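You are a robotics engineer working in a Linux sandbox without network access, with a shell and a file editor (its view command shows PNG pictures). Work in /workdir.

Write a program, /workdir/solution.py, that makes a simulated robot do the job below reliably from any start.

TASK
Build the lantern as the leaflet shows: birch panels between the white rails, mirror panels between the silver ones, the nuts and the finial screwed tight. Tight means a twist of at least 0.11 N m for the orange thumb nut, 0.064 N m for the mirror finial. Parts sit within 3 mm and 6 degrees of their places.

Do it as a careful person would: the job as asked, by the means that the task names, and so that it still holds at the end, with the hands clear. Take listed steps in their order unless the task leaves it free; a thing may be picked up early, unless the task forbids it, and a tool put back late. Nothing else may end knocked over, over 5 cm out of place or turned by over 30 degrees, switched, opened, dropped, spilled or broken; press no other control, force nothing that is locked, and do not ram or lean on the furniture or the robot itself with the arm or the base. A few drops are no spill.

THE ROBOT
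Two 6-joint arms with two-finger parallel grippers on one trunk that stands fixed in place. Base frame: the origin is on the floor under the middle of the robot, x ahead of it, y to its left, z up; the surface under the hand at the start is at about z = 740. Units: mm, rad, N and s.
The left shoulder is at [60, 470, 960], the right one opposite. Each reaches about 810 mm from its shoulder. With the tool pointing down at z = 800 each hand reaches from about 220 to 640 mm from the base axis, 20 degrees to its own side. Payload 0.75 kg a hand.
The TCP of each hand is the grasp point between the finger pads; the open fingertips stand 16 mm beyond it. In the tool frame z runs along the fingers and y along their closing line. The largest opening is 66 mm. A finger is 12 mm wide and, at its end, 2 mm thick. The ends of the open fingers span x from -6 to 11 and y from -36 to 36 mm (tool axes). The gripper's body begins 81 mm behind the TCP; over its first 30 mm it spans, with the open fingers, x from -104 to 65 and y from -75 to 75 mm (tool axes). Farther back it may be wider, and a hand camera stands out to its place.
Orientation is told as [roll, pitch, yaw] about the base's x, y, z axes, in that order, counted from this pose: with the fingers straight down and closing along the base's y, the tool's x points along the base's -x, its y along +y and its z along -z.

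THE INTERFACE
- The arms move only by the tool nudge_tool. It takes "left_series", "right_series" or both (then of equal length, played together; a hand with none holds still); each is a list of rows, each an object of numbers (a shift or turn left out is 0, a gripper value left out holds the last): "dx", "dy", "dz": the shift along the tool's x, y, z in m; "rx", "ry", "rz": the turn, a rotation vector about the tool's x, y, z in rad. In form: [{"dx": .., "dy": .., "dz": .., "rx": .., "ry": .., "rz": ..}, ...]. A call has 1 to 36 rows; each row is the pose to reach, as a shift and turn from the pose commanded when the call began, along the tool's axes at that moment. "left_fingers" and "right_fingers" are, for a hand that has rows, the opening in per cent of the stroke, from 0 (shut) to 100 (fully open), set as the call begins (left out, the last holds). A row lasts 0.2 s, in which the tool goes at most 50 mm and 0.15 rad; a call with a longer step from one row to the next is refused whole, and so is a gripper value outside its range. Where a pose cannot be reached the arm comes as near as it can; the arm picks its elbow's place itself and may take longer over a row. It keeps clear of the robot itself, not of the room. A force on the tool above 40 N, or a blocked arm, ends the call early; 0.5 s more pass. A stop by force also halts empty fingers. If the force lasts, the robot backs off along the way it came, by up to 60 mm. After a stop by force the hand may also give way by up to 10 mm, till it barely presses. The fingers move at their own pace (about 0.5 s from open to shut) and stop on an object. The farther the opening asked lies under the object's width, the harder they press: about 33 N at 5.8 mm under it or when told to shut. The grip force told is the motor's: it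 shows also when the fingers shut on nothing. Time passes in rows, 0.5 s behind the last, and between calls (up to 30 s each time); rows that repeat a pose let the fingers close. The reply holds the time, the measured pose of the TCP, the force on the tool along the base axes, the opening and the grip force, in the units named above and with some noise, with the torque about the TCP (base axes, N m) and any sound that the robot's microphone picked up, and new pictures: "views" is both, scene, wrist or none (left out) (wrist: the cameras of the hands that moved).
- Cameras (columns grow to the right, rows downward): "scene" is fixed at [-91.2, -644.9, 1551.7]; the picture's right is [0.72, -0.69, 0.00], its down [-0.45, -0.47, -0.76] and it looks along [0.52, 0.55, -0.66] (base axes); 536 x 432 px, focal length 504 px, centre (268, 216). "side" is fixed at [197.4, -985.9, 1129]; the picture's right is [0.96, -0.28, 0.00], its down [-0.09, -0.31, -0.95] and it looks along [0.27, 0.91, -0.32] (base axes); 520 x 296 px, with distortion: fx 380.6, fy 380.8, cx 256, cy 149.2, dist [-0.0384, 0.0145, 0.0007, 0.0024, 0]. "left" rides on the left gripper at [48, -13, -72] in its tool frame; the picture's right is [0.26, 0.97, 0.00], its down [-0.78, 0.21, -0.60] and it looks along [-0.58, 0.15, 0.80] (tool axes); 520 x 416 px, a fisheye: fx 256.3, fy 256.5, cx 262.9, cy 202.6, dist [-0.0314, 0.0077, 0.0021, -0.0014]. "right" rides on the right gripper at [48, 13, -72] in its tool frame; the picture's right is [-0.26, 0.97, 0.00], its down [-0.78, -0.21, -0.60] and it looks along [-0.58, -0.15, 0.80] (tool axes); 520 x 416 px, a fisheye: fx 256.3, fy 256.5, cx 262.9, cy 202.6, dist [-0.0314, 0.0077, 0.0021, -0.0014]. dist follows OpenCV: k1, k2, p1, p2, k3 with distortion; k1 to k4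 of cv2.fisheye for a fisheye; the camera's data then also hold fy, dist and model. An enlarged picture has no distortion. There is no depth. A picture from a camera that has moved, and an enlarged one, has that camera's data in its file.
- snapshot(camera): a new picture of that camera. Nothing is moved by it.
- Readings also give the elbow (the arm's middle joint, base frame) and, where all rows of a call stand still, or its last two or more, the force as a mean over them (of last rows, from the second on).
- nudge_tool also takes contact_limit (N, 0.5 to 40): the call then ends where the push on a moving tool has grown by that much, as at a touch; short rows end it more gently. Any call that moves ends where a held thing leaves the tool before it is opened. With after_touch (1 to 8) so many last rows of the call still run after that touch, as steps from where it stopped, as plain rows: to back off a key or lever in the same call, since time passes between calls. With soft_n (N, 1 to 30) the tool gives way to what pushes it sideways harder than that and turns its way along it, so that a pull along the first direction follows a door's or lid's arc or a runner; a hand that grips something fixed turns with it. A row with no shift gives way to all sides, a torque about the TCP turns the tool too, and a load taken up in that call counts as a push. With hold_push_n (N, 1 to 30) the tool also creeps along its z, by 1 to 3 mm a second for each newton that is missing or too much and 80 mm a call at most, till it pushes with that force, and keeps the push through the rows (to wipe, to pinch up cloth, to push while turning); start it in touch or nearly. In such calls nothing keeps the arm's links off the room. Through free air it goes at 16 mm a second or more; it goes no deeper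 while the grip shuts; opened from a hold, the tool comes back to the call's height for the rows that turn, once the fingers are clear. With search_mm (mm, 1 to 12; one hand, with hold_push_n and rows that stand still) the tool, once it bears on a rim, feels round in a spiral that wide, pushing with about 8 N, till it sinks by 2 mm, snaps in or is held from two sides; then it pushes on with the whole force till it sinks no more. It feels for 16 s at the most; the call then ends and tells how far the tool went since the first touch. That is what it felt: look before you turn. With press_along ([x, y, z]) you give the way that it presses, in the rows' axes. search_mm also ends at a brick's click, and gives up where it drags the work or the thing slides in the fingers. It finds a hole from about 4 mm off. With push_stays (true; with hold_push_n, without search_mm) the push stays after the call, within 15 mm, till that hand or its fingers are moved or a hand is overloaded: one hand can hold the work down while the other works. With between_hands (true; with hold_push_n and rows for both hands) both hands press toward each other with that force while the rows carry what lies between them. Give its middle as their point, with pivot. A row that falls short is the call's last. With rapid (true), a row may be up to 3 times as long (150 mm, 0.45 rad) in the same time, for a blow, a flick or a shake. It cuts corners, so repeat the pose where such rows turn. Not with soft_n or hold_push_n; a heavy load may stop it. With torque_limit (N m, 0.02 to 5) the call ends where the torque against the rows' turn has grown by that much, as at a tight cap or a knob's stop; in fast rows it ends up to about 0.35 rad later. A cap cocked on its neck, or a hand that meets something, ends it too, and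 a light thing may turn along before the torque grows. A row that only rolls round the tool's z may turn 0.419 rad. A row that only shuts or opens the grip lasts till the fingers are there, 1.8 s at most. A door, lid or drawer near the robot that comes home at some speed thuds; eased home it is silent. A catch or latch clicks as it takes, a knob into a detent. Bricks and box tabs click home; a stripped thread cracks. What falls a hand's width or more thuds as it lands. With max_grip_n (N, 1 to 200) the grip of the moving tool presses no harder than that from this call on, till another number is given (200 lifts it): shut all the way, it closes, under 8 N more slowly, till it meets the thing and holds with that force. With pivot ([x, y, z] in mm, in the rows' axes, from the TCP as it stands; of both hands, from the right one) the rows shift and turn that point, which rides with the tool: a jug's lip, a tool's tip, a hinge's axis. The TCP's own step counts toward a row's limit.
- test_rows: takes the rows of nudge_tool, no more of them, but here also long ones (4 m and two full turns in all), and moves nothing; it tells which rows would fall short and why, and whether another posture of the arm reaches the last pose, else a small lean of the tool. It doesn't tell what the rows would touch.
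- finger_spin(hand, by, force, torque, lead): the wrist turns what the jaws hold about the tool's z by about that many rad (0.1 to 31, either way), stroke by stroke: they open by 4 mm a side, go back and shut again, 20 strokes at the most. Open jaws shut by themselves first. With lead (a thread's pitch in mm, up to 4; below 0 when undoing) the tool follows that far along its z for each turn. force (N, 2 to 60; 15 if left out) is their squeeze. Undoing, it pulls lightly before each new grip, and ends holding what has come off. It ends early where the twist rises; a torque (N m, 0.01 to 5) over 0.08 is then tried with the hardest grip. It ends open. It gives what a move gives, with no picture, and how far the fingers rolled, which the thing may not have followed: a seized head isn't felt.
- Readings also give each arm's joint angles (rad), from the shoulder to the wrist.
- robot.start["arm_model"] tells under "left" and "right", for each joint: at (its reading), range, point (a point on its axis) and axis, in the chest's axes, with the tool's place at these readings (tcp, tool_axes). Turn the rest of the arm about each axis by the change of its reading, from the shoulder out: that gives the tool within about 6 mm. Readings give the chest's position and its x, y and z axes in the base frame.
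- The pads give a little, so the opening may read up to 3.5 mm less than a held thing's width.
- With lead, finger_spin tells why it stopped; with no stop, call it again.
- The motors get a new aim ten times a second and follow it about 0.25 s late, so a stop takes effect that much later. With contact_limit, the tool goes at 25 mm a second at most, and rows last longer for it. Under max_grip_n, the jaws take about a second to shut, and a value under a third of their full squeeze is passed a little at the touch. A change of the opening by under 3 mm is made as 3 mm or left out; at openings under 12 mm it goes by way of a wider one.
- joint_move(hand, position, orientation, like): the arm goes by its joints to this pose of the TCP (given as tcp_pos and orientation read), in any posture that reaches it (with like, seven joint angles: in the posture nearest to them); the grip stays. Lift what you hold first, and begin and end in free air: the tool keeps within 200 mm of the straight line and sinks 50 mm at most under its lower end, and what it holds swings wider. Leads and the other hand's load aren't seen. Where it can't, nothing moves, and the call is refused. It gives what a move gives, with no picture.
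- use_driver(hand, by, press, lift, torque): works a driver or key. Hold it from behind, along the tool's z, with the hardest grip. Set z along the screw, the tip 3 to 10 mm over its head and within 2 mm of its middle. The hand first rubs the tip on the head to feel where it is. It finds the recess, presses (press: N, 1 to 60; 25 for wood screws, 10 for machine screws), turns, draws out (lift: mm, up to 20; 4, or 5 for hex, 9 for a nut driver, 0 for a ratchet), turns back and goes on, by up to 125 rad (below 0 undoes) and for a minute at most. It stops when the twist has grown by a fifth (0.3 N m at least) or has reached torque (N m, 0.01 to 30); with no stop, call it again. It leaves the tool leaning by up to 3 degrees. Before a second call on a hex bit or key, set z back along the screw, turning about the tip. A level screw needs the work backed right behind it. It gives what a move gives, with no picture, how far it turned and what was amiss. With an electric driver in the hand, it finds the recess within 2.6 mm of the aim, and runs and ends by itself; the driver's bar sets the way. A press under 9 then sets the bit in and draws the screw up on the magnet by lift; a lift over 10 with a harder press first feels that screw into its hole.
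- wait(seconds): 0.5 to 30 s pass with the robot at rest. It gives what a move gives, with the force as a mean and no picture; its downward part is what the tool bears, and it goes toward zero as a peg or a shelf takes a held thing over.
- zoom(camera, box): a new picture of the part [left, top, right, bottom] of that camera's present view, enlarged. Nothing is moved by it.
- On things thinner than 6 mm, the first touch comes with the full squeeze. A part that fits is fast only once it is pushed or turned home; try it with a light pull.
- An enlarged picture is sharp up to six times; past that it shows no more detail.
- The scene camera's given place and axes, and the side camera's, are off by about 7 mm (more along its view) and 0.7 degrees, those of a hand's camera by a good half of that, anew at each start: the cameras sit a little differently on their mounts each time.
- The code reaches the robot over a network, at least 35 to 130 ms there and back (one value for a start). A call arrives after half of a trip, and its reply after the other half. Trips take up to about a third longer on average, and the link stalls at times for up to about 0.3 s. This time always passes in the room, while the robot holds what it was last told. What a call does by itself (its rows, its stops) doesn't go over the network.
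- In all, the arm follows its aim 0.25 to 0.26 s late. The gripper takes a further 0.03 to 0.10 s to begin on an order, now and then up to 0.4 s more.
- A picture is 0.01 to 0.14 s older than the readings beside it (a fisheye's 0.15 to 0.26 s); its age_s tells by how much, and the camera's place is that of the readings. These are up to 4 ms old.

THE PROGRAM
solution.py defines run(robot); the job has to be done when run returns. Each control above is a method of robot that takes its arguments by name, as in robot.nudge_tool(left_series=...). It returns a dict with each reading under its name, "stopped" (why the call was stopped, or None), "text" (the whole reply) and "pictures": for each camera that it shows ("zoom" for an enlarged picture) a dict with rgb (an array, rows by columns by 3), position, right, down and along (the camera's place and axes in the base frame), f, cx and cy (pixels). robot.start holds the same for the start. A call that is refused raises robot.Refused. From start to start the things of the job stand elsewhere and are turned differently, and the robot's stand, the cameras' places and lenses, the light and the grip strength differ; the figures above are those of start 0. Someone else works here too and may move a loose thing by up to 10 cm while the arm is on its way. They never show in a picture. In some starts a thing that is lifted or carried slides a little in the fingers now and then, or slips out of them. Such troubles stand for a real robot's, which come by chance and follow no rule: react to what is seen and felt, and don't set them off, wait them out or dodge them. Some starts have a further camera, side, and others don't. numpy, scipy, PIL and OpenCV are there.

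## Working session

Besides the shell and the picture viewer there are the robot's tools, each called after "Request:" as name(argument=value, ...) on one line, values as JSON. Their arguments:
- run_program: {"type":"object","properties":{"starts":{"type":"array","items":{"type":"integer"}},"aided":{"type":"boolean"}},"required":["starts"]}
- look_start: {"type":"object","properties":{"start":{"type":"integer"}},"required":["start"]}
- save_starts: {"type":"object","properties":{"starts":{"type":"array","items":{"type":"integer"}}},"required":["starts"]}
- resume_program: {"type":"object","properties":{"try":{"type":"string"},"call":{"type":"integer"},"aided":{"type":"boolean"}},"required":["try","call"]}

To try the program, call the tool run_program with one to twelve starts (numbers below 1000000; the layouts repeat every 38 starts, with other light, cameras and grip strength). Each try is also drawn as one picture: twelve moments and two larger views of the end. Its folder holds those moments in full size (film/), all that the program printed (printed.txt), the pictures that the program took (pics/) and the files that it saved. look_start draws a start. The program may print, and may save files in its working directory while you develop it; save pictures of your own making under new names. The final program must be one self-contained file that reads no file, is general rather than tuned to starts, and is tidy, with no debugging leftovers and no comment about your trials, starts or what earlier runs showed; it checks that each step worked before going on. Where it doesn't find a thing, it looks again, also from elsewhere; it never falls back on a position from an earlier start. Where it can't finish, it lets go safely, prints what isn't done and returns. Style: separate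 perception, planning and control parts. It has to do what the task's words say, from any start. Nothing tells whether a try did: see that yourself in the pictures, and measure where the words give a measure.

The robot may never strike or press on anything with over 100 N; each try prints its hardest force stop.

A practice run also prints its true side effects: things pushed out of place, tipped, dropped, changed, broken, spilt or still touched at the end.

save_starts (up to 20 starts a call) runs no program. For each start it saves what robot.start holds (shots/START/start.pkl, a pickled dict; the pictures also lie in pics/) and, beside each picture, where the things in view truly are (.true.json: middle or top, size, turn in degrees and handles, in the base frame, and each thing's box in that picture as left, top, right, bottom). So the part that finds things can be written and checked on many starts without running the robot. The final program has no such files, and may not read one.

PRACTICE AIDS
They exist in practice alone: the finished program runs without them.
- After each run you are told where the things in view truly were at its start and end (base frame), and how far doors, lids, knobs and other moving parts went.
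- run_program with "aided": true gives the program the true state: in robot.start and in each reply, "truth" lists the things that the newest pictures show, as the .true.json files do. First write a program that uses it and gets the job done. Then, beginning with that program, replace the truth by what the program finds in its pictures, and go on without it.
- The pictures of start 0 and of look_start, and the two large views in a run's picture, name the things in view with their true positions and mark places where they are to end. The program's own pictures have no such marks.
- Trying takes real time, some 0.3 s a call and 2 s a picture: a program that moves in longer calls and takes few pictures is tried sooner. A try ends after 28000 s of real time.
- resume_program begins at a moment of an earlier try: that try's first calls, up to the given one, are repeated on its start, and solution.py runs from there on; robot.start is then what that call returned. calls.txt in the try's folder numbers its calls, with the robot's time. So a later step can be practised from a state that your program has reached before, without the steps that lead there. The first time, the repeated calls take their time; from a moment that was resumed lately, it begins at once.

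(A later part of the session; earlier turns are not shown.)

```bash
cd /workdir && cat src/d_kit.py src/h_world.py
```

```text
# ======================================================================
# Models: the kit
#
# A part's axes have their origin in the middle of its underside. The base's
# are the world's: side k faces k * 60 degrees, and rod k stands 30 degrees
# further on. The even rods are the long, threaded ones.
# ======================================================================

SCALE = 1.008
PLATE_RADIUS, PLATE_TOP = 83. * SCALE, 14.
RAILS = np.array([(49.59, 53.37), (58.52, 62.32)]) * SCALE
SLOT = RAILS.mean()
RAIL_HALF, RAIL_TOP = 20.97 * SCALE, 14 + 11.5 * SCALE
RING, RING_TOP = np.array([21.98, 25.9]) * SCALE, 14 + 8.73 * SCALE
ROD_CIRCLE, ROD_RADIUS = 64.61 * SCALE, 3.
ROD_TOPS = (14 + 111.2 * SCALE, 14 + 50.46 * SCALE) * 3
RODS = corners(6, ROD_CIRCLE, 0., 30 * DEG)


class Model:
    """A thing's shape: convex bodies, lasting edges, and upright cylinders whose outlines show."""

    def __init__(self, hulls, edges, cylinders=()):
        self.solids = Solids.of(hulls) if hulls else None
        self.skin = np.vstack([surface(h) for h in hulls]) if hulls else None
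        self.lasting, self.cylinders = np.vstack(edges), cylinders

    def edges(self, eye):
        return np.vstack([self.lasting] + [flanks(eye, **cylinder) for cylinder in self.cylinders])


class Assembly:
    """Things at their poses, as one model."""

    def __init__(self, things):
        self.things, self.solids = things, Solids.join([thing.solids for thing in things])

    def edges(self, eye):
        return np.vstack([moved(thing.kind.edges(apply(inverse(thing.pose), eye)), thing.pose) for thing in self.things])


def rail_hulls(side):
    return [apply(turn_z(side * 60 * DEG), box(rail, (-RAIL_HALF, RAIL_HALF), (PLATE_TOP, RAIL_TOP)))
            for rail in RAILS]


def rod_outline(rod, low=PLATE_TOP + 12, high=None):
    return dict(radius=ROD_RADIUS, low=low, high=high or ROD_TOPS[rod] - 2, centre=RODS[rod, :2], step=6.)


def base_model(rods):
    hulls = [prism(6, PLATE_RADIUS, 0, PLATE_TOP, 30 * DEG), prism(12, RING[1], PLATE_TOP, RING_TOP)]
    edges = [circle(-RING[0], RING_TOP, 1, 36), circle(RING[1], RING_TOP, 1, 36),
             polygon(corners(6, PLATE_RADIUS, PLATE_TOP, 30 * DEG), step=6.)]
    for side in range(6):
        hulls += rail_hulls(side)
        for near, far in RAILS:
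            top = np.array([(near, -RAIL_HALF), (far, -RAIL_HALF), (far, RAIL_HALF), (near, RAIL_HALF)])
            edges.append(moved(polygon(np.c_[top, [RAIL_TOP] * 4], 1, 5.), turn_z(side * 60 * DEG)))
        if rods:
            hulls.append(prism(6, ROD_RADIUS, PLATE_TOP, ROD_TOPS[side]) + RODS[side])
    return Model(hulls, edges, [rod_outline(rod) for rod in range(6) if rods])


BASE, BARE_BASE = base_model(rods=True), base_model(rods=False)

Grasp = namedtuple("Grasp", "tool width cost")
# A way for a part to rest on a level top: its pose there, the outline by which it is searched for,
# and how many turns about the vertical leave it alike (0: any).
Rest = namedtuple("Rest", "pose outline folds")
# A thread: its pitch, the degrees from where it catches to its seat, the twist that it needs, the grip for that.
Thread = namedtuple("Thread", "pitch turn twist grip")


class Kind(Model):
    """A kind of part: its shape, the turns about its axis that leave it alike, and how to hold it.

    Its first edges, and the others at their height, are its outline as it stands. A part that may
    topple has the sizes of its `body` along x, y and z. Unless it is alike at both ends, it has a
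    `top_mark`: points where it looks lighter in red than at the same points of the other end.
    """

    def __init__(self, name, shape, folds, grasps, body=None, top_mark=None, thread=None):
        super().__init__(*shape)
        self.name, self.folds, self.top_mark, self.thread = name, folds, top_mark, thread
        self.grasps = sorted(grasps, key=lambda grasp: grasp.cost)
        self.height, self.radius = self.skin[:, 2].max(), np.hypot(*self.skin[:, :2].T).max()
        self.turns = [turn_z(2 * np.pi * k / (folds or 24)) for k in range(folds or 24)]
        self.rests = [Rest(np.eye(4), self.lasting[self.lasting[:, 2] == self.lasting[0, 2]], folds)]
        self.lying_turns = [np.eye(4), turn_z(np.pi)]
        if body:
            thick, wide, long = body
            self.end_for_end = shift(z=long) @ turn_y(np.pi)
            outline = polygon(rectangle(long / 2, wide / 2, thick if folds else thick / 2), count=16)
            self.rests.append(Rest(shift(z=thick / 2) @ turn_y(np.pi / 2) @ shift(z=-long / 2), outline, 2))
            if top_mark is None:
                self.lying_turns += [self.end_for_end @ turn for turn in self.lying_turns]


def grasps_at(point, width, azimuths=(0,), tilts=range(0, 71, 10), floor=1.5, cost=0.):
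    """Grasps with the pads at a point, or as much higher as keeps the fingertips over a floor."""
    for azimuth, tilt, roll in itertools.product(azimuths, tilts, (0, 180)):
        tool = shift(*point) @ lean(azimuth * DEG, tilt * DEG, roll * DEG) @ shift(*-PAD)
        lift = max(0., floor - apply(tool, FINGER.points)[:, 2].min())
        yield Grasp(shift(z=lift) @ tool, width, cost + abs(tilt - 15) / 30 + (tilt / 55) ** 4 + roll / 150)


def rectangle(x, y, z):
    return np.array([(-x, -y, z), (x, -y, z), (x, y, z), (-x, y, z)], float)


def uprights(points, low, high, step):
    return [line((x, y, low), (x, y, high), (x, y, 0), 0, step) for x, y, _ in points]


def candle_kind():
    radius, top = 22., 52.4
    shape = ([prism(24, radius, 0, top), prism(6, 5.5, top, 74)], [circle(radius, top, 0, 36), circle(radius, 0, 0, 36)],
             [dict(radius=radius, low=2, high=top - 2)])
    grasps = [*grasps_at((0, 0, 36), 2 * radius), *grasps_at((0, 0, 45), 2 * radius, cost=0.5)]
    return Kind("candle", shape, 0, grasps, (2 * radius, 2 * radius, top), box((0,), (-1, 0, 1), (61, 64, 67)))


def post_kind():
    radius, top = 8., 94.5
    shape = ([prism(16, radius, 0, top)], [circle(radius, top, 1), circle(-3.2, top, 1, 16), circle(radius, 0)],
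             [dict(radius=radius, low=2, high=top - 2)])
    grasps = [*grasps_at((0, 0, 70), 2 * radius), *grasps_at((0, 0, 82), 2 * radius, cost=0.8)]
    return Kind("post", shape, 0, grasps, (2 * radius, 2 * radius, top))


def panel_kind(name, top_mark=None):
    """A panel is held by its faces, the nearer its corner the less gladly; lying flat, by its edges."""
    thick, half, top = 2.45, 22.9, 93.
    edges = [polygon(rectangle(thick, half, top), 1), polygon(rectangle(thick, half, 0))]
    edges += uprights(rectangle(thick, half, 0), 0, top, 4.)
    spots = ((0, 75, 0., range(0, 41, 10)), (0, 82, 0.6, range(0, 51, 10)), (12, 82, 1.2, range(0, 51, 10)),
             (0, 89, 2., range(40, 66, 5)), (12, 89, 2.5, range(40, 66, 5)),
             (0, 92, 4., (60, 65, 70)), (-6, 92, 4., (60, 65, 70)), (-11, 93, 4.5, (55, 60, 65)),
             (-15, 94, 5.5, (55, 60, 65)))
    grasps = [grasp for way in (1, -1) for along, z, cost, tilts in spots
              for grasp in grasps_at((0, way * along, z), 2 * thick, (90 * way,), tilts, cost=cost)]
    for z, cost in ((62, 0.), (74, 0.7), (50, 0.7)):
        for grasp in grasps_at((0, 0, z), 2 * half, tilts=(55, 65, 75), cost=cost):
            onto_mat = thick + 1.5 - apply(grasp.tool, FINGER.points)[:, 0].max()
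            grasps.append(grasp._replace(tool=shift(x=onto_mat) @ grasp.tool))
    shape = [box((-thick, thick), (-half, half), (0, top))], edges
    return Kind(name, shape, 2, grasps, (2 * thick, 2 * half, top), top_mark)


def frame_kind():
    top = 8.2
    outer, inner = corners(6, 83.2, 0, 30 * DEG), corners(6, 43.9, 0, 30 * DEG)
    hulls = [np.vstack([ring[[k - 1, k]] + [0, 0, z] for ring in (outer, inner) for z in (0, top)]) for k in range(6)]
    edges = [polygon(ring + [0, 0, z], step=5., hole=ring is inner) for ring in (outer, inner) for z in (top, 0)]
    edges += [moved(circle(-3.8, top, 0, 12), shift(*rod)) for rod in RODS[::2]]
    grasps = [grasp for side in (0, 60) for grasp in
              grasps_at(apply(turn_z(side * DEG), (55, 0, 0)), 34., (side + 90, side - 90), range(0, 51, 10), 1.2)]
    return Kind("frame", (hulls, edges), 3, grasps)


def roof_kind():
    eaves, ridge = corners(6, 52.1, 8.5, 30 * DEG), corners(6, 13.9, 28.6, 30 * DEG)
    knob, knob_top = 11.8, 39.8
    hulls = [np.vstack([eaves, eaves - [0, 0, 3], ridge]), prism(6, 43., 0, 5.5, 30 * DEG),
             prism(16, knob, 28.6, knob_top), prism(6, 3., knob_top, 48.5)]
    edges = [polygon(eaves, step=5.), circle(knob, knob_top)]
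    edges += [line(low, high, np.cross((0, 0, 1), low), 0, 5.) for low, high in zip(eaves, ridge)]
    return Kind("roof", (hulls, edges, [dict(radius=knob, low=30, high=39)]), 6,
                grasps_at((0, 0, 0), 2 * knob, (0, 15, 30, 45), floor=30.))


def nut_kind():
    radius, top = 10.75, 14.5
    shape = ([np.vstack([prism(24, radius, 0, top), corners(12, 4.5, 20.5)])],
             [circle(radius, top, 0, 36), circle(radius, 0, 0, 36)], [dict(radius=radius, low=1, high=top - 1, step=2.)])
    grasps = grasps_at((0, 0, 0), 21., tilts=(0, 10, 20, 30, 35, 40, 45, 50, 60, 70), floor=2.)
    return Kind("nut", shape, 0, grasps, (2 * radius, 2 * radius, top), box((0,), (-2, 0, 2), (18, 19)),
                Thread(1., 2130, 0.11, FULL_GRIP))


def finial_kind():
    half, top = 12.2, 23.
    edges = [polygon(rectangle(half, half, top), step=2.), polygon(rectangle(12, 12, 0), step=6.)]
    edges += uprights(rectangle(12, 12, 0), 0, top, 3.)
    return Kind("finial", ([box((-half, half), (-half, half), (0, top))], edges), 4, grasps_at((0, 0, 9), 24., floor=3.),
                thread=Thread(0.8, 2130, 0.064, 8.))


CANDLE, POST, FRAME, ROOF, NUT, FINIAL = (make() for make in
                                          (candle_kind, post_kind, frame_kind, roof_kind, nut_kind, finial_kind))
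BIRCH, MIRROR = panel_kind("birch panel", box((-1, 1), range(-20, 21, 5), (91,))), panel_kind("mirror panel")
PANELS = (BIRCH, MIRROR)
HOLDER = Model([box((-11, 11), (-24, 24), (0, 13))], [polygon(rectangle(11, 24, 13))])
PEG = Model([prism(8, 4.5, 0, 21)], [circle(4.5, 21)])
# What keeps a part upright on the mat, and stays there.
STANDS = {POST: PEG, BIRCH: HOLDER, MIRROR: HOLDER}
KIT = {CANDLE: 1, POST: 6, BIRCH: 3, MIRROR: 3, FRAME: 1, NUT: 3, ROOF: 1, FINIAL: 1}

FLOOR = 15.8
POST_TOP = FLOOR + 94.8
FRAME_TOP = POST_TOP + 8.5
ROOF_FOOT = FRAME_TOP - 5.5
KNOB_TOP, STUD_TOP = ROOF_FOOT + 39.8, ROOF_FOOT + 48.5

# A place for a part: its pose there, the turns that do as well, and the way out as steps aside (along
# the part's x) and up. If something takes the part in, `mouth` is the height of the part's underside
# where the two first meet. `skews` are the angles by which a hand may stand askew there, and `drops`
# the heights from which the part may slide the rest of the way by itself. `on` is the kind of part
# that carries the place, if that isn't the base.
Place = namedtuple("Place", "kind pose turns way mouth skews drops on", defaults=[None, (0.,), (0.,), None])


def seat(kind, pose, mouth, over=24., on=None):
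    return Place(kind, pose, kind.turns, [(0, mouth - pose[2, 3] + over)], mouth, on=on)


def slot(kind, side):
    """A panel comes down beside the two posts and then goes in between them."""
    over = RAIL_TOP - FLOOR + 10
    return Place(kind, turn_z(side * 60 * DEG) @ shift(SLOT, 0, FLOOR), kind.turns,
                 [(0, over), (15, over), (15, POST_TOP - FLOOR + 16)], RAIL_TOP, drops=(0., 3., 6., 7.))


def leaflet(white_sides):
    """The leaflet's steps in their order, each a list of places."""
    return [[seat(CANDLE, shift(z=FLOOR), RING_TOP, over=55.)],
            [seat(POST, shift(*RODS[rod, :2], FLOOR), ROD_TOPS[rod]) for rod in range(6)],
            [slot(BIRCH, side) for side in range(6) if side in white_sides],
            [slot(MIRROR, side) for side in range(6) if side not in white_sides],
            [seat(FRAME, shift(z=POST_TOP), ROD_TOPS[0])],
            [seat(NUT, shift(*RODS[rod, :2], FRAME_TOP), ROD_TOPS[rod]) for rod in (0, 2, 4)],
            [seat(ROOF, shift(z=ROOF_FOOT), FRAME_TOP, over=32., on=FRAME)],
            [seat(FINIAL, shift(z=KNOB_TOP), STUD_TOP, on=ROOF)]]


# ======================================================================
# Planning: what stands where, and free ways through it
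# ======================================================================

class Trouble(Exception):
    """A step didn't work."""


class Hopeless(Exception):
    """The job can't be finished."""


class Blocked(Trouble):
    """An arm has no free way."""


class Lost(Trouble):
    """A part isn't where it was thought to be."""

    def __init__(self, thing, text):
        super().__init__(text)
        self.thing = thing


class Thing:
    """Something on the table. It is `placed` once it is a part of the lantern."""

    def __init__(self, kind, pose, placed=False):
        self.kind, self.pose, self.placed = kind, pose, placed

    @property
    def skin(self):
        return apply(self.pose, self.kind.skin)

    @property
    def solids(self):
        return self.kind.solids.at(self.pose)


Load = namedtuple("Load", "thing in_hand grasp")
Hand = namedtuple("Hand", "side q opening load")


class World:
    """The things on the table, and how much room they and the other arm leave a hand."""

    LEAFLET_FOOT, LEAFLET_LEAN = 205., 0.3
    ARM_RADIUS = 40.
    CLUTTER, OVER_ALL = 14., 140.
    MAT_NEAR = -160.

    def __init__(self, calibration):
        self.calibration = calibration
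        self.things = [Thing(BASE, np.eye(4), placed=True)]

    def from_robot(self, points):
        """Points given from the middle of the base along the robot's axes: ahead, aside and up."""
        return np.asarray(points, float) @ self.calibration.root[:3, :3].T

    def loose(self, kind):
        return [thing for thing in self.things if thing.kind is kind and not thing.placed]

    def placed(self, kind=None):
        return [thing for thing in self.things if thing.placed and kind in (None, thing.kind)]

    def solids(self, without=()):
        return Solids.join([thing.solids for thing in self.things if thing not in without])

    def arm_points(self, hand):
        """Points on a hand and what it holds, and points along the middle of its arm."""
        tool = self.calibration.tool(hand.side, hand.q)
        joints = apply(self.calibration.root, chain(hand.side, hand.q)[1])
        skin = [apply(tool, hand_skin(hand.side, hand.opening))]
        if hand.load:
            skin.append(apply(tool @ hand.load.in_hand, hand.load.thing.kind.skin))
        return np.vstack(skin), np.vstack([np.linspace(joints[1], joints[2], 8), np.linspace(joints[2], joints[3], 10)])

    def parts(self, without=()):
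        """The solids of all things but the stands."""
        return self.solids([*without, *(thing for thing in self.things if thing.kind in STANDS.values())])

    def room(self, side, others=(), without=()):
        return Room(self, side, others, without)


class Room:
    """Tells for one hand how far it, and what it holds, would be from everything else."""

    FAR = 30.
    PALM_MARGIN, OTHER_ARM_MARGIN = 5., 20.

    def __init__(self, world, side, others, without):
        self.world, self.side, self.calibration = world, side, world.calibration
        self.points = np.vstack([thing.skin for thing in world.things if thing not in without]
                                + [apply(self.calibration.root, BODY_SKIN)])
        self.others = [world.arm_points(hand) for hand in others]
        self.ahead = self.calibration.root[:3, 0]

    def readings(self, tool):
        """The joints' readings for a pose of the tool; None unless they are well within range."""
        q = self.calibration.readings(self.side, tool)
        return q if q is not None and (q > JOINT_LOW).all() and (q < JOINT_HIGH).all() else None

    def _distance(self, solids, points):
        low, high = solids.points.min(0) - self.FAR, solids.points.max(0) + self.FAR
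        points = points[((points > low) & (points < high)).all(1)]
        return solids.distance(points).min() if len(points) else self.FAR

    def clearance(self, tool, opening, load=None, low=False):
        """The least gap round the hand at a pose. If `low`, the fingers may come down to the mat."""
        palm, front = PALM[self.side].grown(self.PALM_MARGIN).at(tool), fingers(opening).at(tool)
        if load:
            front = Solids.join([front, load.thing.kind.solids.at(tool @ load.in_hand)])
        solids = Solids.join([palm, front])
        behind = solids.points @ self.ahead - World.LEAFLET_LEAN * solids.points[:, 2]
        gaps = [self.FAR, palm.points[:, 2].min() - World.CLUTTER, World.LEAFLET_FOOT - behind.max(),
                self._distance(solids, self.points)]
        if not low:
            gaps.append(front.points[:, 2].min() - World.CLUTTER)
        return min(gaps + self._gaps_to_others(solids))

    def _gaps_to_others(self, solids):
        return [gap_ for skin, links in self.others for gap_ in
                (solids.distance(links).min() - World.ARM_RADIUS - self.OTHER_ARM_MARGIN,
                 self._distance(solids.grown(self.OTHER_ARM_MARGIN / 2), skin))]

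    def elbow_room(self, tool):
        """The gap to the other arm with the hand at a pose."""
        return min([self.FAR] + self._gaps_to_others(hand_solids(self.side, STROKE).at(tool)))

    def widest_opening(self, tool, least):
        """How far the fingers may open at a pose with room to spare."""
        return next((opening for opening in (STROKE, 48., 32.)
                     if opening > least and self.clearance(tool, opening, low=True) > 8), least)

    def climb(self, q, opening, load):
        """Postures straight up from one, till the hand and its load are over all or the reach ends."""
        tool = self.calibration.tool(self.side, q)
        lowest = self.world.arm_points(Hand(self.side, q, opening, load))[0][:, 2].min()
        path = [q]
        for rise in np.arange(15, World.OVER_ALL - lowest + 15, 15):
            higher = self.readings(shift(z=rise) @ tool)
            if higher is None or np.abs(higher - path[-1]).max() > 0.2 or self.elbow_room(shift(z=rise) @ tool) < 0:
                break
            path.append(higher)
        return path

    def route(self, start, end, opening, load=None):
        """A free way between two postures, with a wide margin if there is one; or None."""
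        return self._route(start, end, opening, load, 18.) or self._route(start, end, opening, load, 9.)

    def _route(self, start, end, opening, load, margin):
        """Straight up, across in joint space, and straight down.

        The middle is lifted at the shoulder where it has to be.
        """
        def gap_at(q):
            return self.clearance(self.calibration.tool(self.side, q), opening, load)

        def free(a, b):
            size, done = np.abs(b - a) @ LEVERS, 0.
            gap_a, gap_b = (gap_at(q) if any(q is end for end in ends) else margin + 2 for q in (a, b))
            while done < size:
                room = gap_at(a + (b - a) * done / size)
                if room < min(margin, gap_a - 2 + 0.1 * done, gap_b - 2 + 0.1 * (size - done)):
                    return False
                done += max(12., 1.3 * room)
            return True

        def exits(q):
            path = self.climb(q, opening, load)
            least = min(margin, gap_at(q)) - 2
            path = path[:1] + list(itertools.takewhile(lambda higher: gap_at(higher) > least, path[1:]))
            return [path, path[:1]] if len(path) > 1 else [path]

        ends = [start, end]
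        if np.abs(end - start) @ LEVERS < 150 and free(start, end):
            return [end]
        lifts = (0., 0.12, 0.25, 0.4, 0.6)
        for up, down in itertools.product(exits(start), exits(end)):
            ends = [up[-1], down[-1]]
            for extra in sorted(itertools.product(lifts, lifts), key=sum):
                a, b = (q - [0, lift, 0, 0, 0, 0] if lift else q for q, lift in zip(ends, extra))
                if free(a, b) and free(ends[0], a) and free(b, ends[1]):
                    return up[1:] + [a, b] + down[::-1]
        return None


def camera_aimed(side, target, distance, orientation):
    """The tool's pose at which the camera has a target well clear of the fingers."""
    ray = np.array([-0.29, -0.12 * SIGN[side], 0.95])
    return shift(*target) @ orientation @ shift(*-(camera_mount(side)[:3, 3] + distance * ray))


def bearing_from(room, target):
    """The azimuth in which a hand's shoulder has a place."""
    return heading(np.asarray(target) - room.calibration.shoulder(room.side))


def look_posture(room, target, distance, swing=0., tilt=0., roll=0.):
    """A free posture for looking at a place, as near as may be to the one wished for; or None."""
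    changes = itertools.product((0, 25, -25, 50, -50), (0, 8, -8, 16, 24, 32, 40, 50), (0, 40, 90))
    for aside, lower, back in sorted(changes, key=lambda c: abs(c[0]) / 2 + abs(c[1]) + c[2] / 4):
        orientation = lean(bearing_from(room, target) + swing + aside * DEG, tilt + lower * DEG, roll)
        tool = camera_aimed(room.side, target, distance + back, orientation)
        q = room.readings(tool)
        if q is not None and room.clearance(tool, STROKE) > 20:
            return q
    return None


def watch_postures(room, points, blockers, across):
    """Free postures whose camera sees the points across another line of sight, with their merits, the best first."""
    target, options = points.mean(0), []
    for swing, tilt, distance in itertools.product(range(-60, 61, 20), (15, 30, 42, 52), (190, 230, 290)):
        tool = camera_aimed(room.side, target, distance, lean(bearing_from(room, target) + swing * DEG, tilt * DEG))
        q = room.readings(tool)
        if q is not None:
            options.append((watch_merit(tool @ camera_mount(room.side), points, blockers, across) - abs(swing) / 200,
                            tool, q))
    options.sort(key=lambda option: -option[0])
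    return list(itertools.islice(((merit, q) for merit, tool, q in options if room.clearance(tool, STROKE) > 18), 8))


def watch_merit(camera, points, blockers, across):
    ray = points.mean(0) - camera[:3, 3]
    distance = np.linalg.norm(ray)
    return 4 * (~blockers.hide(camera[:3, 3], points)).mean() - 1.5 * (ray @ across / distance) ** 2 - distance / 200
```

```bash
cd /workdir && cat src/i_grasps.py src/l_arm.py
```

```text
# ======================================================================
# Planning: which hand takes a part, and how
# ======================================================================

# How a hand stands at a place: the part's pose and the tool's, the open fingers' width and, on a
# thread, the angle through which it can turn from there.
Stance = namedtuple("Stance", "cost side grasp pose tool opening sweep", defaults=[0.])
Move = namedtuple("Move", "cost thing take place put")
# By how much the open fingers are wider than the part, and the least gap that they leave to anything.
Leeway = namedtuple("Leeway", "play gap")

TO_TAKE, TO_TAKE_WEDGED = Leeway(18., 2.), Leeway(8., -3.)
TO_LEAVE, TO_LEAVE_AS_HELD = Leeway(10., 0.8), Leeway(10., -1.)
WORST_COST, DETOUR_COST = 24., 2.
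SWEEP_STEP, LEAST_SWEEP = 10 * DEG, 40 * DEG


def along(pose, aside, up):
    """The shift that takes a part from its place to a point of the way out."""
    return shift(*aside * pose[:3, 0] + [0, 0, up])


def strain(q):
    """How awkward a posture is: stretched out, twisted, or with the wrist nearly straight."""
    beyond = np.maximum(0, [q[1] - 1.13, q[1] - 1.205, 0.95 - q[2], 0.6 - q[4], abs(q[3]), abs(q[5])])
    return beyond @ [20, 100, 3, 4, 0.4, 0.15]


def least_gap(room, tools, opening, enough):
    """The least gap round the hand along straight lines through some poses."""
    least = np.inf
    for start, end in zip(tools, tools[1:]):
        done, length = 0., gap(start, end)[0]
        while least >= enough and done < length:
            here = room.clearance(blend(start, end, done / length), opening, low=True)
            least, done = min(least, here), done + max(5., 1.5 * here)
    return least


def plain_stances(room, place, grasp, opening):
    """The stances at a place that the arm can reach."""
    for turn, skew, drop in itertools.product(place.turns, place.skews, place.drops):
        pose = shift(z=drop) @ place.pose @ turn
        tool = pose @ grasp.tool @ shift(*PAD) @ turn_x(skew) @ shift(*-PAD)
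        low = room.readings(tool)
        high = None if low is None else room.readings(along(pose, *place.way[-1]) @ tool)
        if high is not None and np.abs(high - low).max() < 1.:
            yield Stance(max(strain(low), strain(high)) + abs(skew) * 12 + drop / 3, room.side, grasp, pose, tool, opening)


def sweeping_stances(room, place, grasp):
    """The stances on a thread from which the hand can turn clockwise through a free sweep."""
    kind, count = place.kind, round(2 * np.pi / SWEEP_STEP)
    opening = 2 * kind.radius + TO_LEAVE.play + 2
    poses = [place.pose @ turn_z(-step * SWEEP_STEP) for step in range(count)]
    postures = []
    for tool in (pose @ grasp.tool for pose in poses):
        q, high = room.readings(tool), room.readings(shift(z=place.way[-1][1]) @ tool)
        good = q is not None and high is not None and q[1] < 1.18 and q[2] > 0.55 and q[4] > 0.35 and abs(q[5]) < 2.75
        postures.append(q if good and room.clearance(shift(z=2) @ tool, opening, low=True) > 2.5 else None)
    joined = [a is not None and b is not None and np.abs(a - b).max() < 0.5
              for a, b in zip(postures, postures[1:] + postures[:1])]
    period = round(count / kind.folds) if kind.folds else 1
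    for first in (step for step in range(count) if joined[step] and not joined[step - 1]):
        steps = (joined * 2).index(False, first) - first
        pose, sweep = poses[(first + steps % period // 2) % count], (steps - steps % period) * SWEEP_STEP
        if sweep >= LEAST_SWEEP:
            yield Stance(3 / sweep, room.side, grasp, pose, pose @ grasp.tool, opening, sweep)


def stance(room, place, grasp, leeway, limit=np.inf):
    """The best way to stand at a place with a grasp, at a cost under a limit; None if there is none."""
    if place.kind.thread and place.mouth:
        options = sweeping_stances(room, place, grasp)
    else:
        options = plain_stances(room, place, grasp, min(grasp.width + leeway.play, STROKE))
    best = None
    for option in sorted(options, key=lambda option: option.cost):
        if option.cost >= limit:
            break
        tool = option.tool
        least = least_gap(room, [tool, shift(z=place.way[-1][1]) @ tool], option.opening, leeway.gap)
        if least >= leeway.gap and len(place.way) > 1:
            tools = [tool] + [along(option.pose, *step) @ tool for step in place.way]
            least = min(least, least_gap(room, tools, grasp.width, leeway.gap))
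        cost = option.cost + max(0., 7 - least) * 0.15 + max(0., 2 - least)
        if least >= leeway.gap and cost < limit:
            best, limit = option._replace(cost=cost), cost
    return best


def plan_move(rooms, starts, place, leeway, limit):
    """The easiest way for one hand to carry a part to a place; `starts` maps parts to their places."""
    best = None
    for grasp, room in itertools.product(place.kind.grasps, rooms):
        if grasp.cost >= limit:
            break
        put = stance(room, place, grasp, TO_LEAVE, limit - grasp.cost)
        for thing, start in starts.items() if put else ():
            take = stance(room, start, grasp, leeway, 2 * (limit - grasp.cost - put.cost))
            if take:
                limit = grasp.cost + put.cost + take.cost / 2
                best = Move(limit, thing, take, place, put)
    return best


def stopovers(world, kind):
    """Free places on the mat where a part may stand till it is taken anew, those that suit both arms first."""
    solids = world.solids()
    spots = [world.from_robot((ahead, aside, 0)) for ahead in range(-135, 100, 35) for aside in range(-280, 281, 35)
             if ahead - kind.radius > World.MAT_NEAR]
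    spots = [spot for spot in spots if solids.distance(np.array([spot + [0, 0, 5]]))[0] > kind.radius + 38]
    spots.sort(key=lambda spot: max(np.linalg.norm(spot - world.calibration.shoulder(side)) for side in SIDES))
    yaws = np.arange(0, 360 / kind.folds, 30) * DEG if kind.folds else [0.]
    return [Place(kind, shift(*spot) @ turn_z(yaw), kind.turns, [(0, 45)]) for spot in spots[:12:2] for yaw in yaws]


def in_lantern(pose):
    return np.hypot(*pose[:2, 3]) < PLATE_RADIUS


def sits_in(seat, pose):
    """Whether a part at a pose is well within what its seat allows."""
    off, period = inverse(seat.pose) @ pose, 2 * np.pi / (seat.kind.folds or 360)
    yaw = (heading(off[:2, 0]) + period / 2) % period - period / 2
    return np.linalg.norm(off[:3, 3]) < 2.6 and abs(yaw) < 4.5 * DEG and off[2, 2] > np.cos(4.5 * DEG)


def way_in(place, put):
    """A part's poses on the way to its place, the place itself last."""
    return [along(put.pose, *step) @ put.pose for step in reversed(place.way)] + [put.pose]


def last_look(place, put):
    """The pose on the way in at which a part is measured: the last before it comes close to anything."""
    return way_in(place, put)[max(0, len(place.way) - 2)]


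def pickup(kind, pose):
    """Where a loose part is, as a place to take it from. A panel may be taken askew from its holder."""
    turns = kind.turns if pose[2, 2] > 0.7 else kind.lying_turns
    if in_lantern(pose):
        return Place(kind, pose, turns, [(0, max(30., ROD_TOPS[0] + 5 - pose[2, 3]))])
    if kind in PANELS and on_mat(pose):
        return Place(kind, pose, turns, [(0, 36)], skews=np.array([0, -4, 4, -8, 8]) * DEG)
    return Place(kind, pose, turns, [(0, 50)])


def plan_detour(rooms, world, starts, seat, leeway, limit):
    """The first leg of the easiest way to a seat by a stopover. Its cost is that of both legs."""
    best = None
    for stop in stopovers(world, seat.kind):
        second = plan_move(rooms, {None: stop}, seat, TO_TAKE, limit - 0.5)
        first = second and plan_move(rooms, starts, stop, leeway, limit - second.cost)
        if first:
            best = first._replace(cost=first.cost + second.cost)
            limit = best.cost - 0.5
    return best


def plan_next(world, seat):
    """Which loose part goes to a seat, and its next move: straight there if that is easy enough."""
    rooms, things = [world.room(side) for side in SIDES], world.loose(seat.kind)
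    in_the_way = [thing for thing in things if in_lantern(thing.pose)]
    starts = {thing: pickup(thing.kind, thing.pose) for thing in in_the_way or things}
    for leeway in (TO_TAKE, TO_TAKE_WEDGED):
        best = plan_move(rooms, starts, seat, leeway, WORST_COST)
        if best is None or best.cost > DETOUR_COST + 1.2:
            best = plan_detour(rooms, world, starts, seat, leeway, best.cost - DETOUR_COST if best else WORST_COST) or best
        if best:
            return best
    raise Trouble("no way to bring the %s to its place" % seat.kind.name)


def plan_put(world, side, load, places):
    """The first of some places to which a hand can bring what it holds, and its stance there."""
    room, grasp = world.room(side), load.grasp._replace(tool=inverse(load.in_hand))
    for place in places:
        put = stance(room, place, grasp, TO_LEAVE_AS_HELD)
        if put:
            return place, put
    raise Trouble("no place for the %s as it is held" % load.thing.kind.name)


class Arm:
    """One arm with its hand and camera, working in the world's axes."""

    PAD_GIVE = 4.5

    def __init__(self, link, side, world):
        self.link, self.side, self.world = link, side, world
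        self.drive = Drive(link, side)
        self.lens = View(link.robot.start["pictures"][side])
        self.other = self.load = None

    @property
    def calibration(self):
        return self.world.calibration

    @property
    def tool(self):
        return self.calibration.tool(self.side, self.drive.q)

    @property
    def goal(self):
        return self.calibration.tool(self.side, self.drive.goal)

    @property
    def held(self):
        """The pose of what the hand holds."""
        return self.tool @ self.load.in_hand

    def holding(self, pose):
        """The tool's pose at which what the hand holds is at a pose."""
        return pose @ inverse(self.load.in_hand)

    @property
    def hand(self):
        return Hand(self.side, self.drive.q, self.drive.opening, self.load)

    def room(self, *without, alone=False):
        return self.world.room(self.side, [] if alone else [self.other.hand], without)

    def readings(self, tool):
        q = self.calibration.readings(self.side, tool)
        if q is None:
            raise Trouble("a pose is out of reach")
        return q

    def line(self, *tools):
        """The postures along straight lines through poses of the tool."""
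        path = []
        for start, end in zip((self.goal, *tools), tools):
            count = int(max(np.array(gap(start, end)) / [8, 0.05])) + 1
            path += [self.readings(blend(start, end, step / count)) for step in range(1, count + 1)]
        return path

    def feels(self, width):
        """Whether the shut fingers have something of a width between them."""
        return self.drive.opening > max(1., width - self.PAD_GIVE)

    def _check(self, reply):
        """Raises what went wrong in a move, if anything did."""
        if self.load and not self.feels(self.load.grasp.width):
            lost, self.load = self.load.thing, None
            lost.pose = self.tool
            raise Lost(lost, "the %s slipped out of the fingers" % lost.kind.name)
        if reply["stopped"]:
            raise Trouble("the %s arm was stopped: %s" % (self.side, reply["stopped"]))

    def follow(self, path, **options):
        self._check(self.drive.follow(path, **options))

    def glide(self, *tools, **options):
        """Goes along straight lines through poses of the tool."""
        self.follow(self.line(*tools), **options)

    def can_travel(self, q):
        return self.room().route(self.drive.goal, q, STROKE, self.load) is not None

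    def travel(self, q, opening=None, **options):
        """Goes to a posture by a free way."""
        widest = max(self.drive.opening, opening or 0)
        route = self.room().route(self.drive.goal, q, widest, self.load)
        if route is None:
            raise Blocked("no free way for the %s arm" % self.side)
        self.follow(route, opening=opening, **options)
        off = np.abs(self.drive.q - q).max()
        note("travel", self.side, len(route), off * 1e3, self.drive.sure)
        if off > 0.04 or not self.drive.sure:
            self.drive.restart(q)

    def _step_to(self, point, target):
        """The turns of the three big joints that take a point of the hand to a target."""
        q, step = self.drive.q, np.zeros(6)
        for _ in range(3):
            tool = self.calibration.tool(self.side, q + step)
            slopes = tool[:3, :3] @ (adjoint(shift(*-point)) @ jacobian(self.side, q + step))[:3, :3]
            step[:3] += np.linalg.solve(slopes, target - apply(tool, point))
        return step, slopes

    def aim(self, point, target, hover, tolerance, tries=8):
        """Sets a point of the hand over a target, so that the shoulder alone can take it there.

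        Only the shoulder moves without jerks, and the wrist's joints are the worst.
        """
        for _ in range(tries):
            step, slopes = self._step_to(point, target)
            sideways = slopes[:2] - np.outer(slopes[:2, 1], slopes[2] / slopes[2, 1])
            misses = np.linalg.norm(sideways, axis=0) * np.abs(step[:3])
            height = slopes[2, 1] * -step[1]
            note("aim", self.side, misses * np.sign(step[:3]), height)
            step[:3] *= misses > np.array([0.7, np.inf, 1.]) * tolerance
            if abs(height - hover) > hover / 2:
                step[1] = (hover - height) / slopes[2, 1]
            if not step.any():
                break
            self._check(self.drive.trim(step))

    def dip(self, point, height):
        """Takes a point of the hand to a height with the shoulder alone."""
        here = apply(self.tool, point)
        rate = self._step_to(point, here)[1][2, 1]
        step = np.array([0, (height - here[2]) / rate, 0, 0, 0, 0])
        self._check(self.drive.trim(step, rows=1 + int(abs(height - here[2]) / 4)))

    def grip(self, force=FULL_GRIP):
        self.drive.work_fingers(0., max_grip_n=force)

    def let_go(self, opening):
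        self.load = None
        self.drive.work_fingers(opening)

    def back_out(self):
        """Goes straight up from wherever the hand is."""
        self.drive.relax()
        self.drive.follow(self.room().climb(self.drive.goal, self.drive.opening, self.load), speed=60.)

    def twist(self, axis):
        """The torque that is read about the vertical through a point (N m), the joints' friction included."""
        force, torque = (self.calibration.root[:3, :3] @ self.link.reply[self.side + name]
                         for name in ("_force", "_wrist_torque"))
        return (torque + np.cross(self.tool[:3, 3] - axis, force) / 1000)[2]

    def view_of(self, picture):
        q = self.drive.q
        tool = self.calibration.tool(self.side, q)
        blockers = [fingers(self.drive.opening).grown(1.5).at(tool),
                    hand_solids(self.other.side, self.other.drive.opening).grown(1.5).at(self.other.tool)]
        view = View(picture, tool @ self.calibration.mount[self.side], self.calibration.camera_cov(self.side, q),
                    Solids.join(blockers))
        view.side, view.q = self.side, q
        return view

    def wide_picture(self):
        return self.link.call("snapshot", camera=self.side)["pictures"][self.side]

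    def wide_view(self):
        return self.view_of(self.wide_picture())

    def close_view(self, points):
        """An enlarged view that takes in the given points, as far as the camera can."""
        pixels = self.lens.pixels(apply(inverse(self.calibration.camera(self.side, self.drive.q)), points))
        size = np.array(self.lens.rgb.shape[1::-1])
        low, high = np.clip(pixels.min(0), 0, size), np.clip(pixels.max(0), 0, size)
        half = np.clip((high - low).max() / 2 + 6, 42, size.min() / 2)
        middle = np.clip((low + high) / 2, half, size - half)
        frame = np.r_[middle - half, middle + half].tolist()
        return self.view_of(self.link.call("zoom", camera=self.side, box=frame)["pictures"]["zoom"])


class Screw:
    """Turns a threaded part down stroke by stroke, clockwise as seen from above.

    `angle` is how far the hand has turned within its sweep and `left` how far the part has yet to
    turn, both in degrees. The last strokes end with the fingers slipping, so the grip sets the twist.
    """

    CATCH, TEST, OVERRUN = 60, 30, 540
    PUSH, RAISE = 5., 1.5
    FAST, SLOW = 1.4, 0.4

    def __init__(self, arm, put):
        self.arm, self.put, self.kind, self.grasp = arm, put, arm.load.thing.kind, arm.load.grasp
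        self.thread, self.hold, self.sweep = self.kind.thread, inverse(arm.load.in_hand), round(put.sweep / DEG)
        self.angle, self.left = 0, self.thread.turn

    def pose(self, angle, left):
        return shift(z=self.thread.pitch * max(left, 0) / 360) @ self.put.pose @ turn_z(-angle * DEG)

    def tool(self, over):
        return shift(z=over) @ self.pose(self.angle, self.left) @ self.hold

    def _swing(self, angle, left, over, **options):
        count = 2 + abs(angle - self.angle) // 6
        steps = np.linspace((self.angle, self.left), (angle, left), count)
        path = [self.arm.readings(shift(z=over) @ self.pose(*step) @ self.hold) for step in steps]
        self.angle, self.left = angle, left
        self.arm.follow(path, **options)

    def start(self):
        """Turns the part a little under a light push, for the thread to catch."""
        by = min(self.CATCH, self.sweep)
        self._swing(by, self.left - by, -self.PUSH, speed=80.)

    def turn(self, by, spin):
        """Grips the part and turns it on."""
        by = min(by, self.sweep - self.angle)
        wait = 2 if self.thread.grip == FULL_GRIP else 4
        self._swing(self.angle + by, self.left - by, 0., spin=spin, wait=wait, opening=0., max_grip_n=self.thread.grip)
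        note("stroke", self.angle, self.left, self.arm.drive.opening, self.arm.twist(self.put.pose[:3, 3]), (self.arm.tool @ inverse(self.hold))[:3, 3] - self.pose(self.angle, self.left)[:3, 3])
        if not self.arm.feels(self.grasp.width):
            raise Trouble("the fingers came off the %s" % self.kind.name)

    def turn_back(self):
        """Lets go, and turns back to the first angle at which the fingers fit on the part again."""
        self.hold = self.grasp.tool
        angle = self.angle % (360 // self.kind.folds) if self.kind.folds else 0
        self._swing(angle, self.left, self.RAISE, spin=self.FAST, wait=2, opening=self.put.opening)
        note("back", (self.arm.tool @ inverse(self.hold))[:3, 3] - self.pose(self.angle, self.left)[:3, 3])

    def run_down(self):
        wrist = np.linalg.norm(apply(self.hold, (0, 0, -HAND))[:2])
        while self.left > 0:
            if self.angle == self.sweep:
                self.turn_back()
            self.turn(self.left, min(self.FAST, np.sqrt(110 / (wrist + 1))))

    def tighten_round(self):
        """Tight once two short strokes have taken the twist, over what the same stroke reads with open fingers."""
        axis, passed = self.put.pose[:3, 3], 0
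        self.turn_back()
        self._swing(self.TEST, self.left, 0., spin=self.SLOW)
        idle = self.arm.twist(axis)
        while passed < 2 and self.left > -self.OVERRUN:
            self.turn_back()
            self.turn(self.TEST, self.SLOW)
            note("twist", self.arm.twist(axis) - idle, idle)
            passed += self.arm.twist(axis) - idle > self.thread.twist
        return passed == 2

    def tighten_square(self):
        """Tight once the part stays behind and its corners force the fingers apart."""
        while self.left > -self.OVERRUN:
            if self.angle == self.sweep:
                self.turn_back()
            self.turn(self.TEST, self.SLOW)
            if self.arm.drive.opening > self.grasp.width + 1.5:
                return True
        return False

    def drive_home(self):
        self.run_down()
        if not (self.tighten_square() if self.kind.folds else self.tighten_round()):
            raise Trouble("the %s doesn't get tight" % self.kind.name)
```

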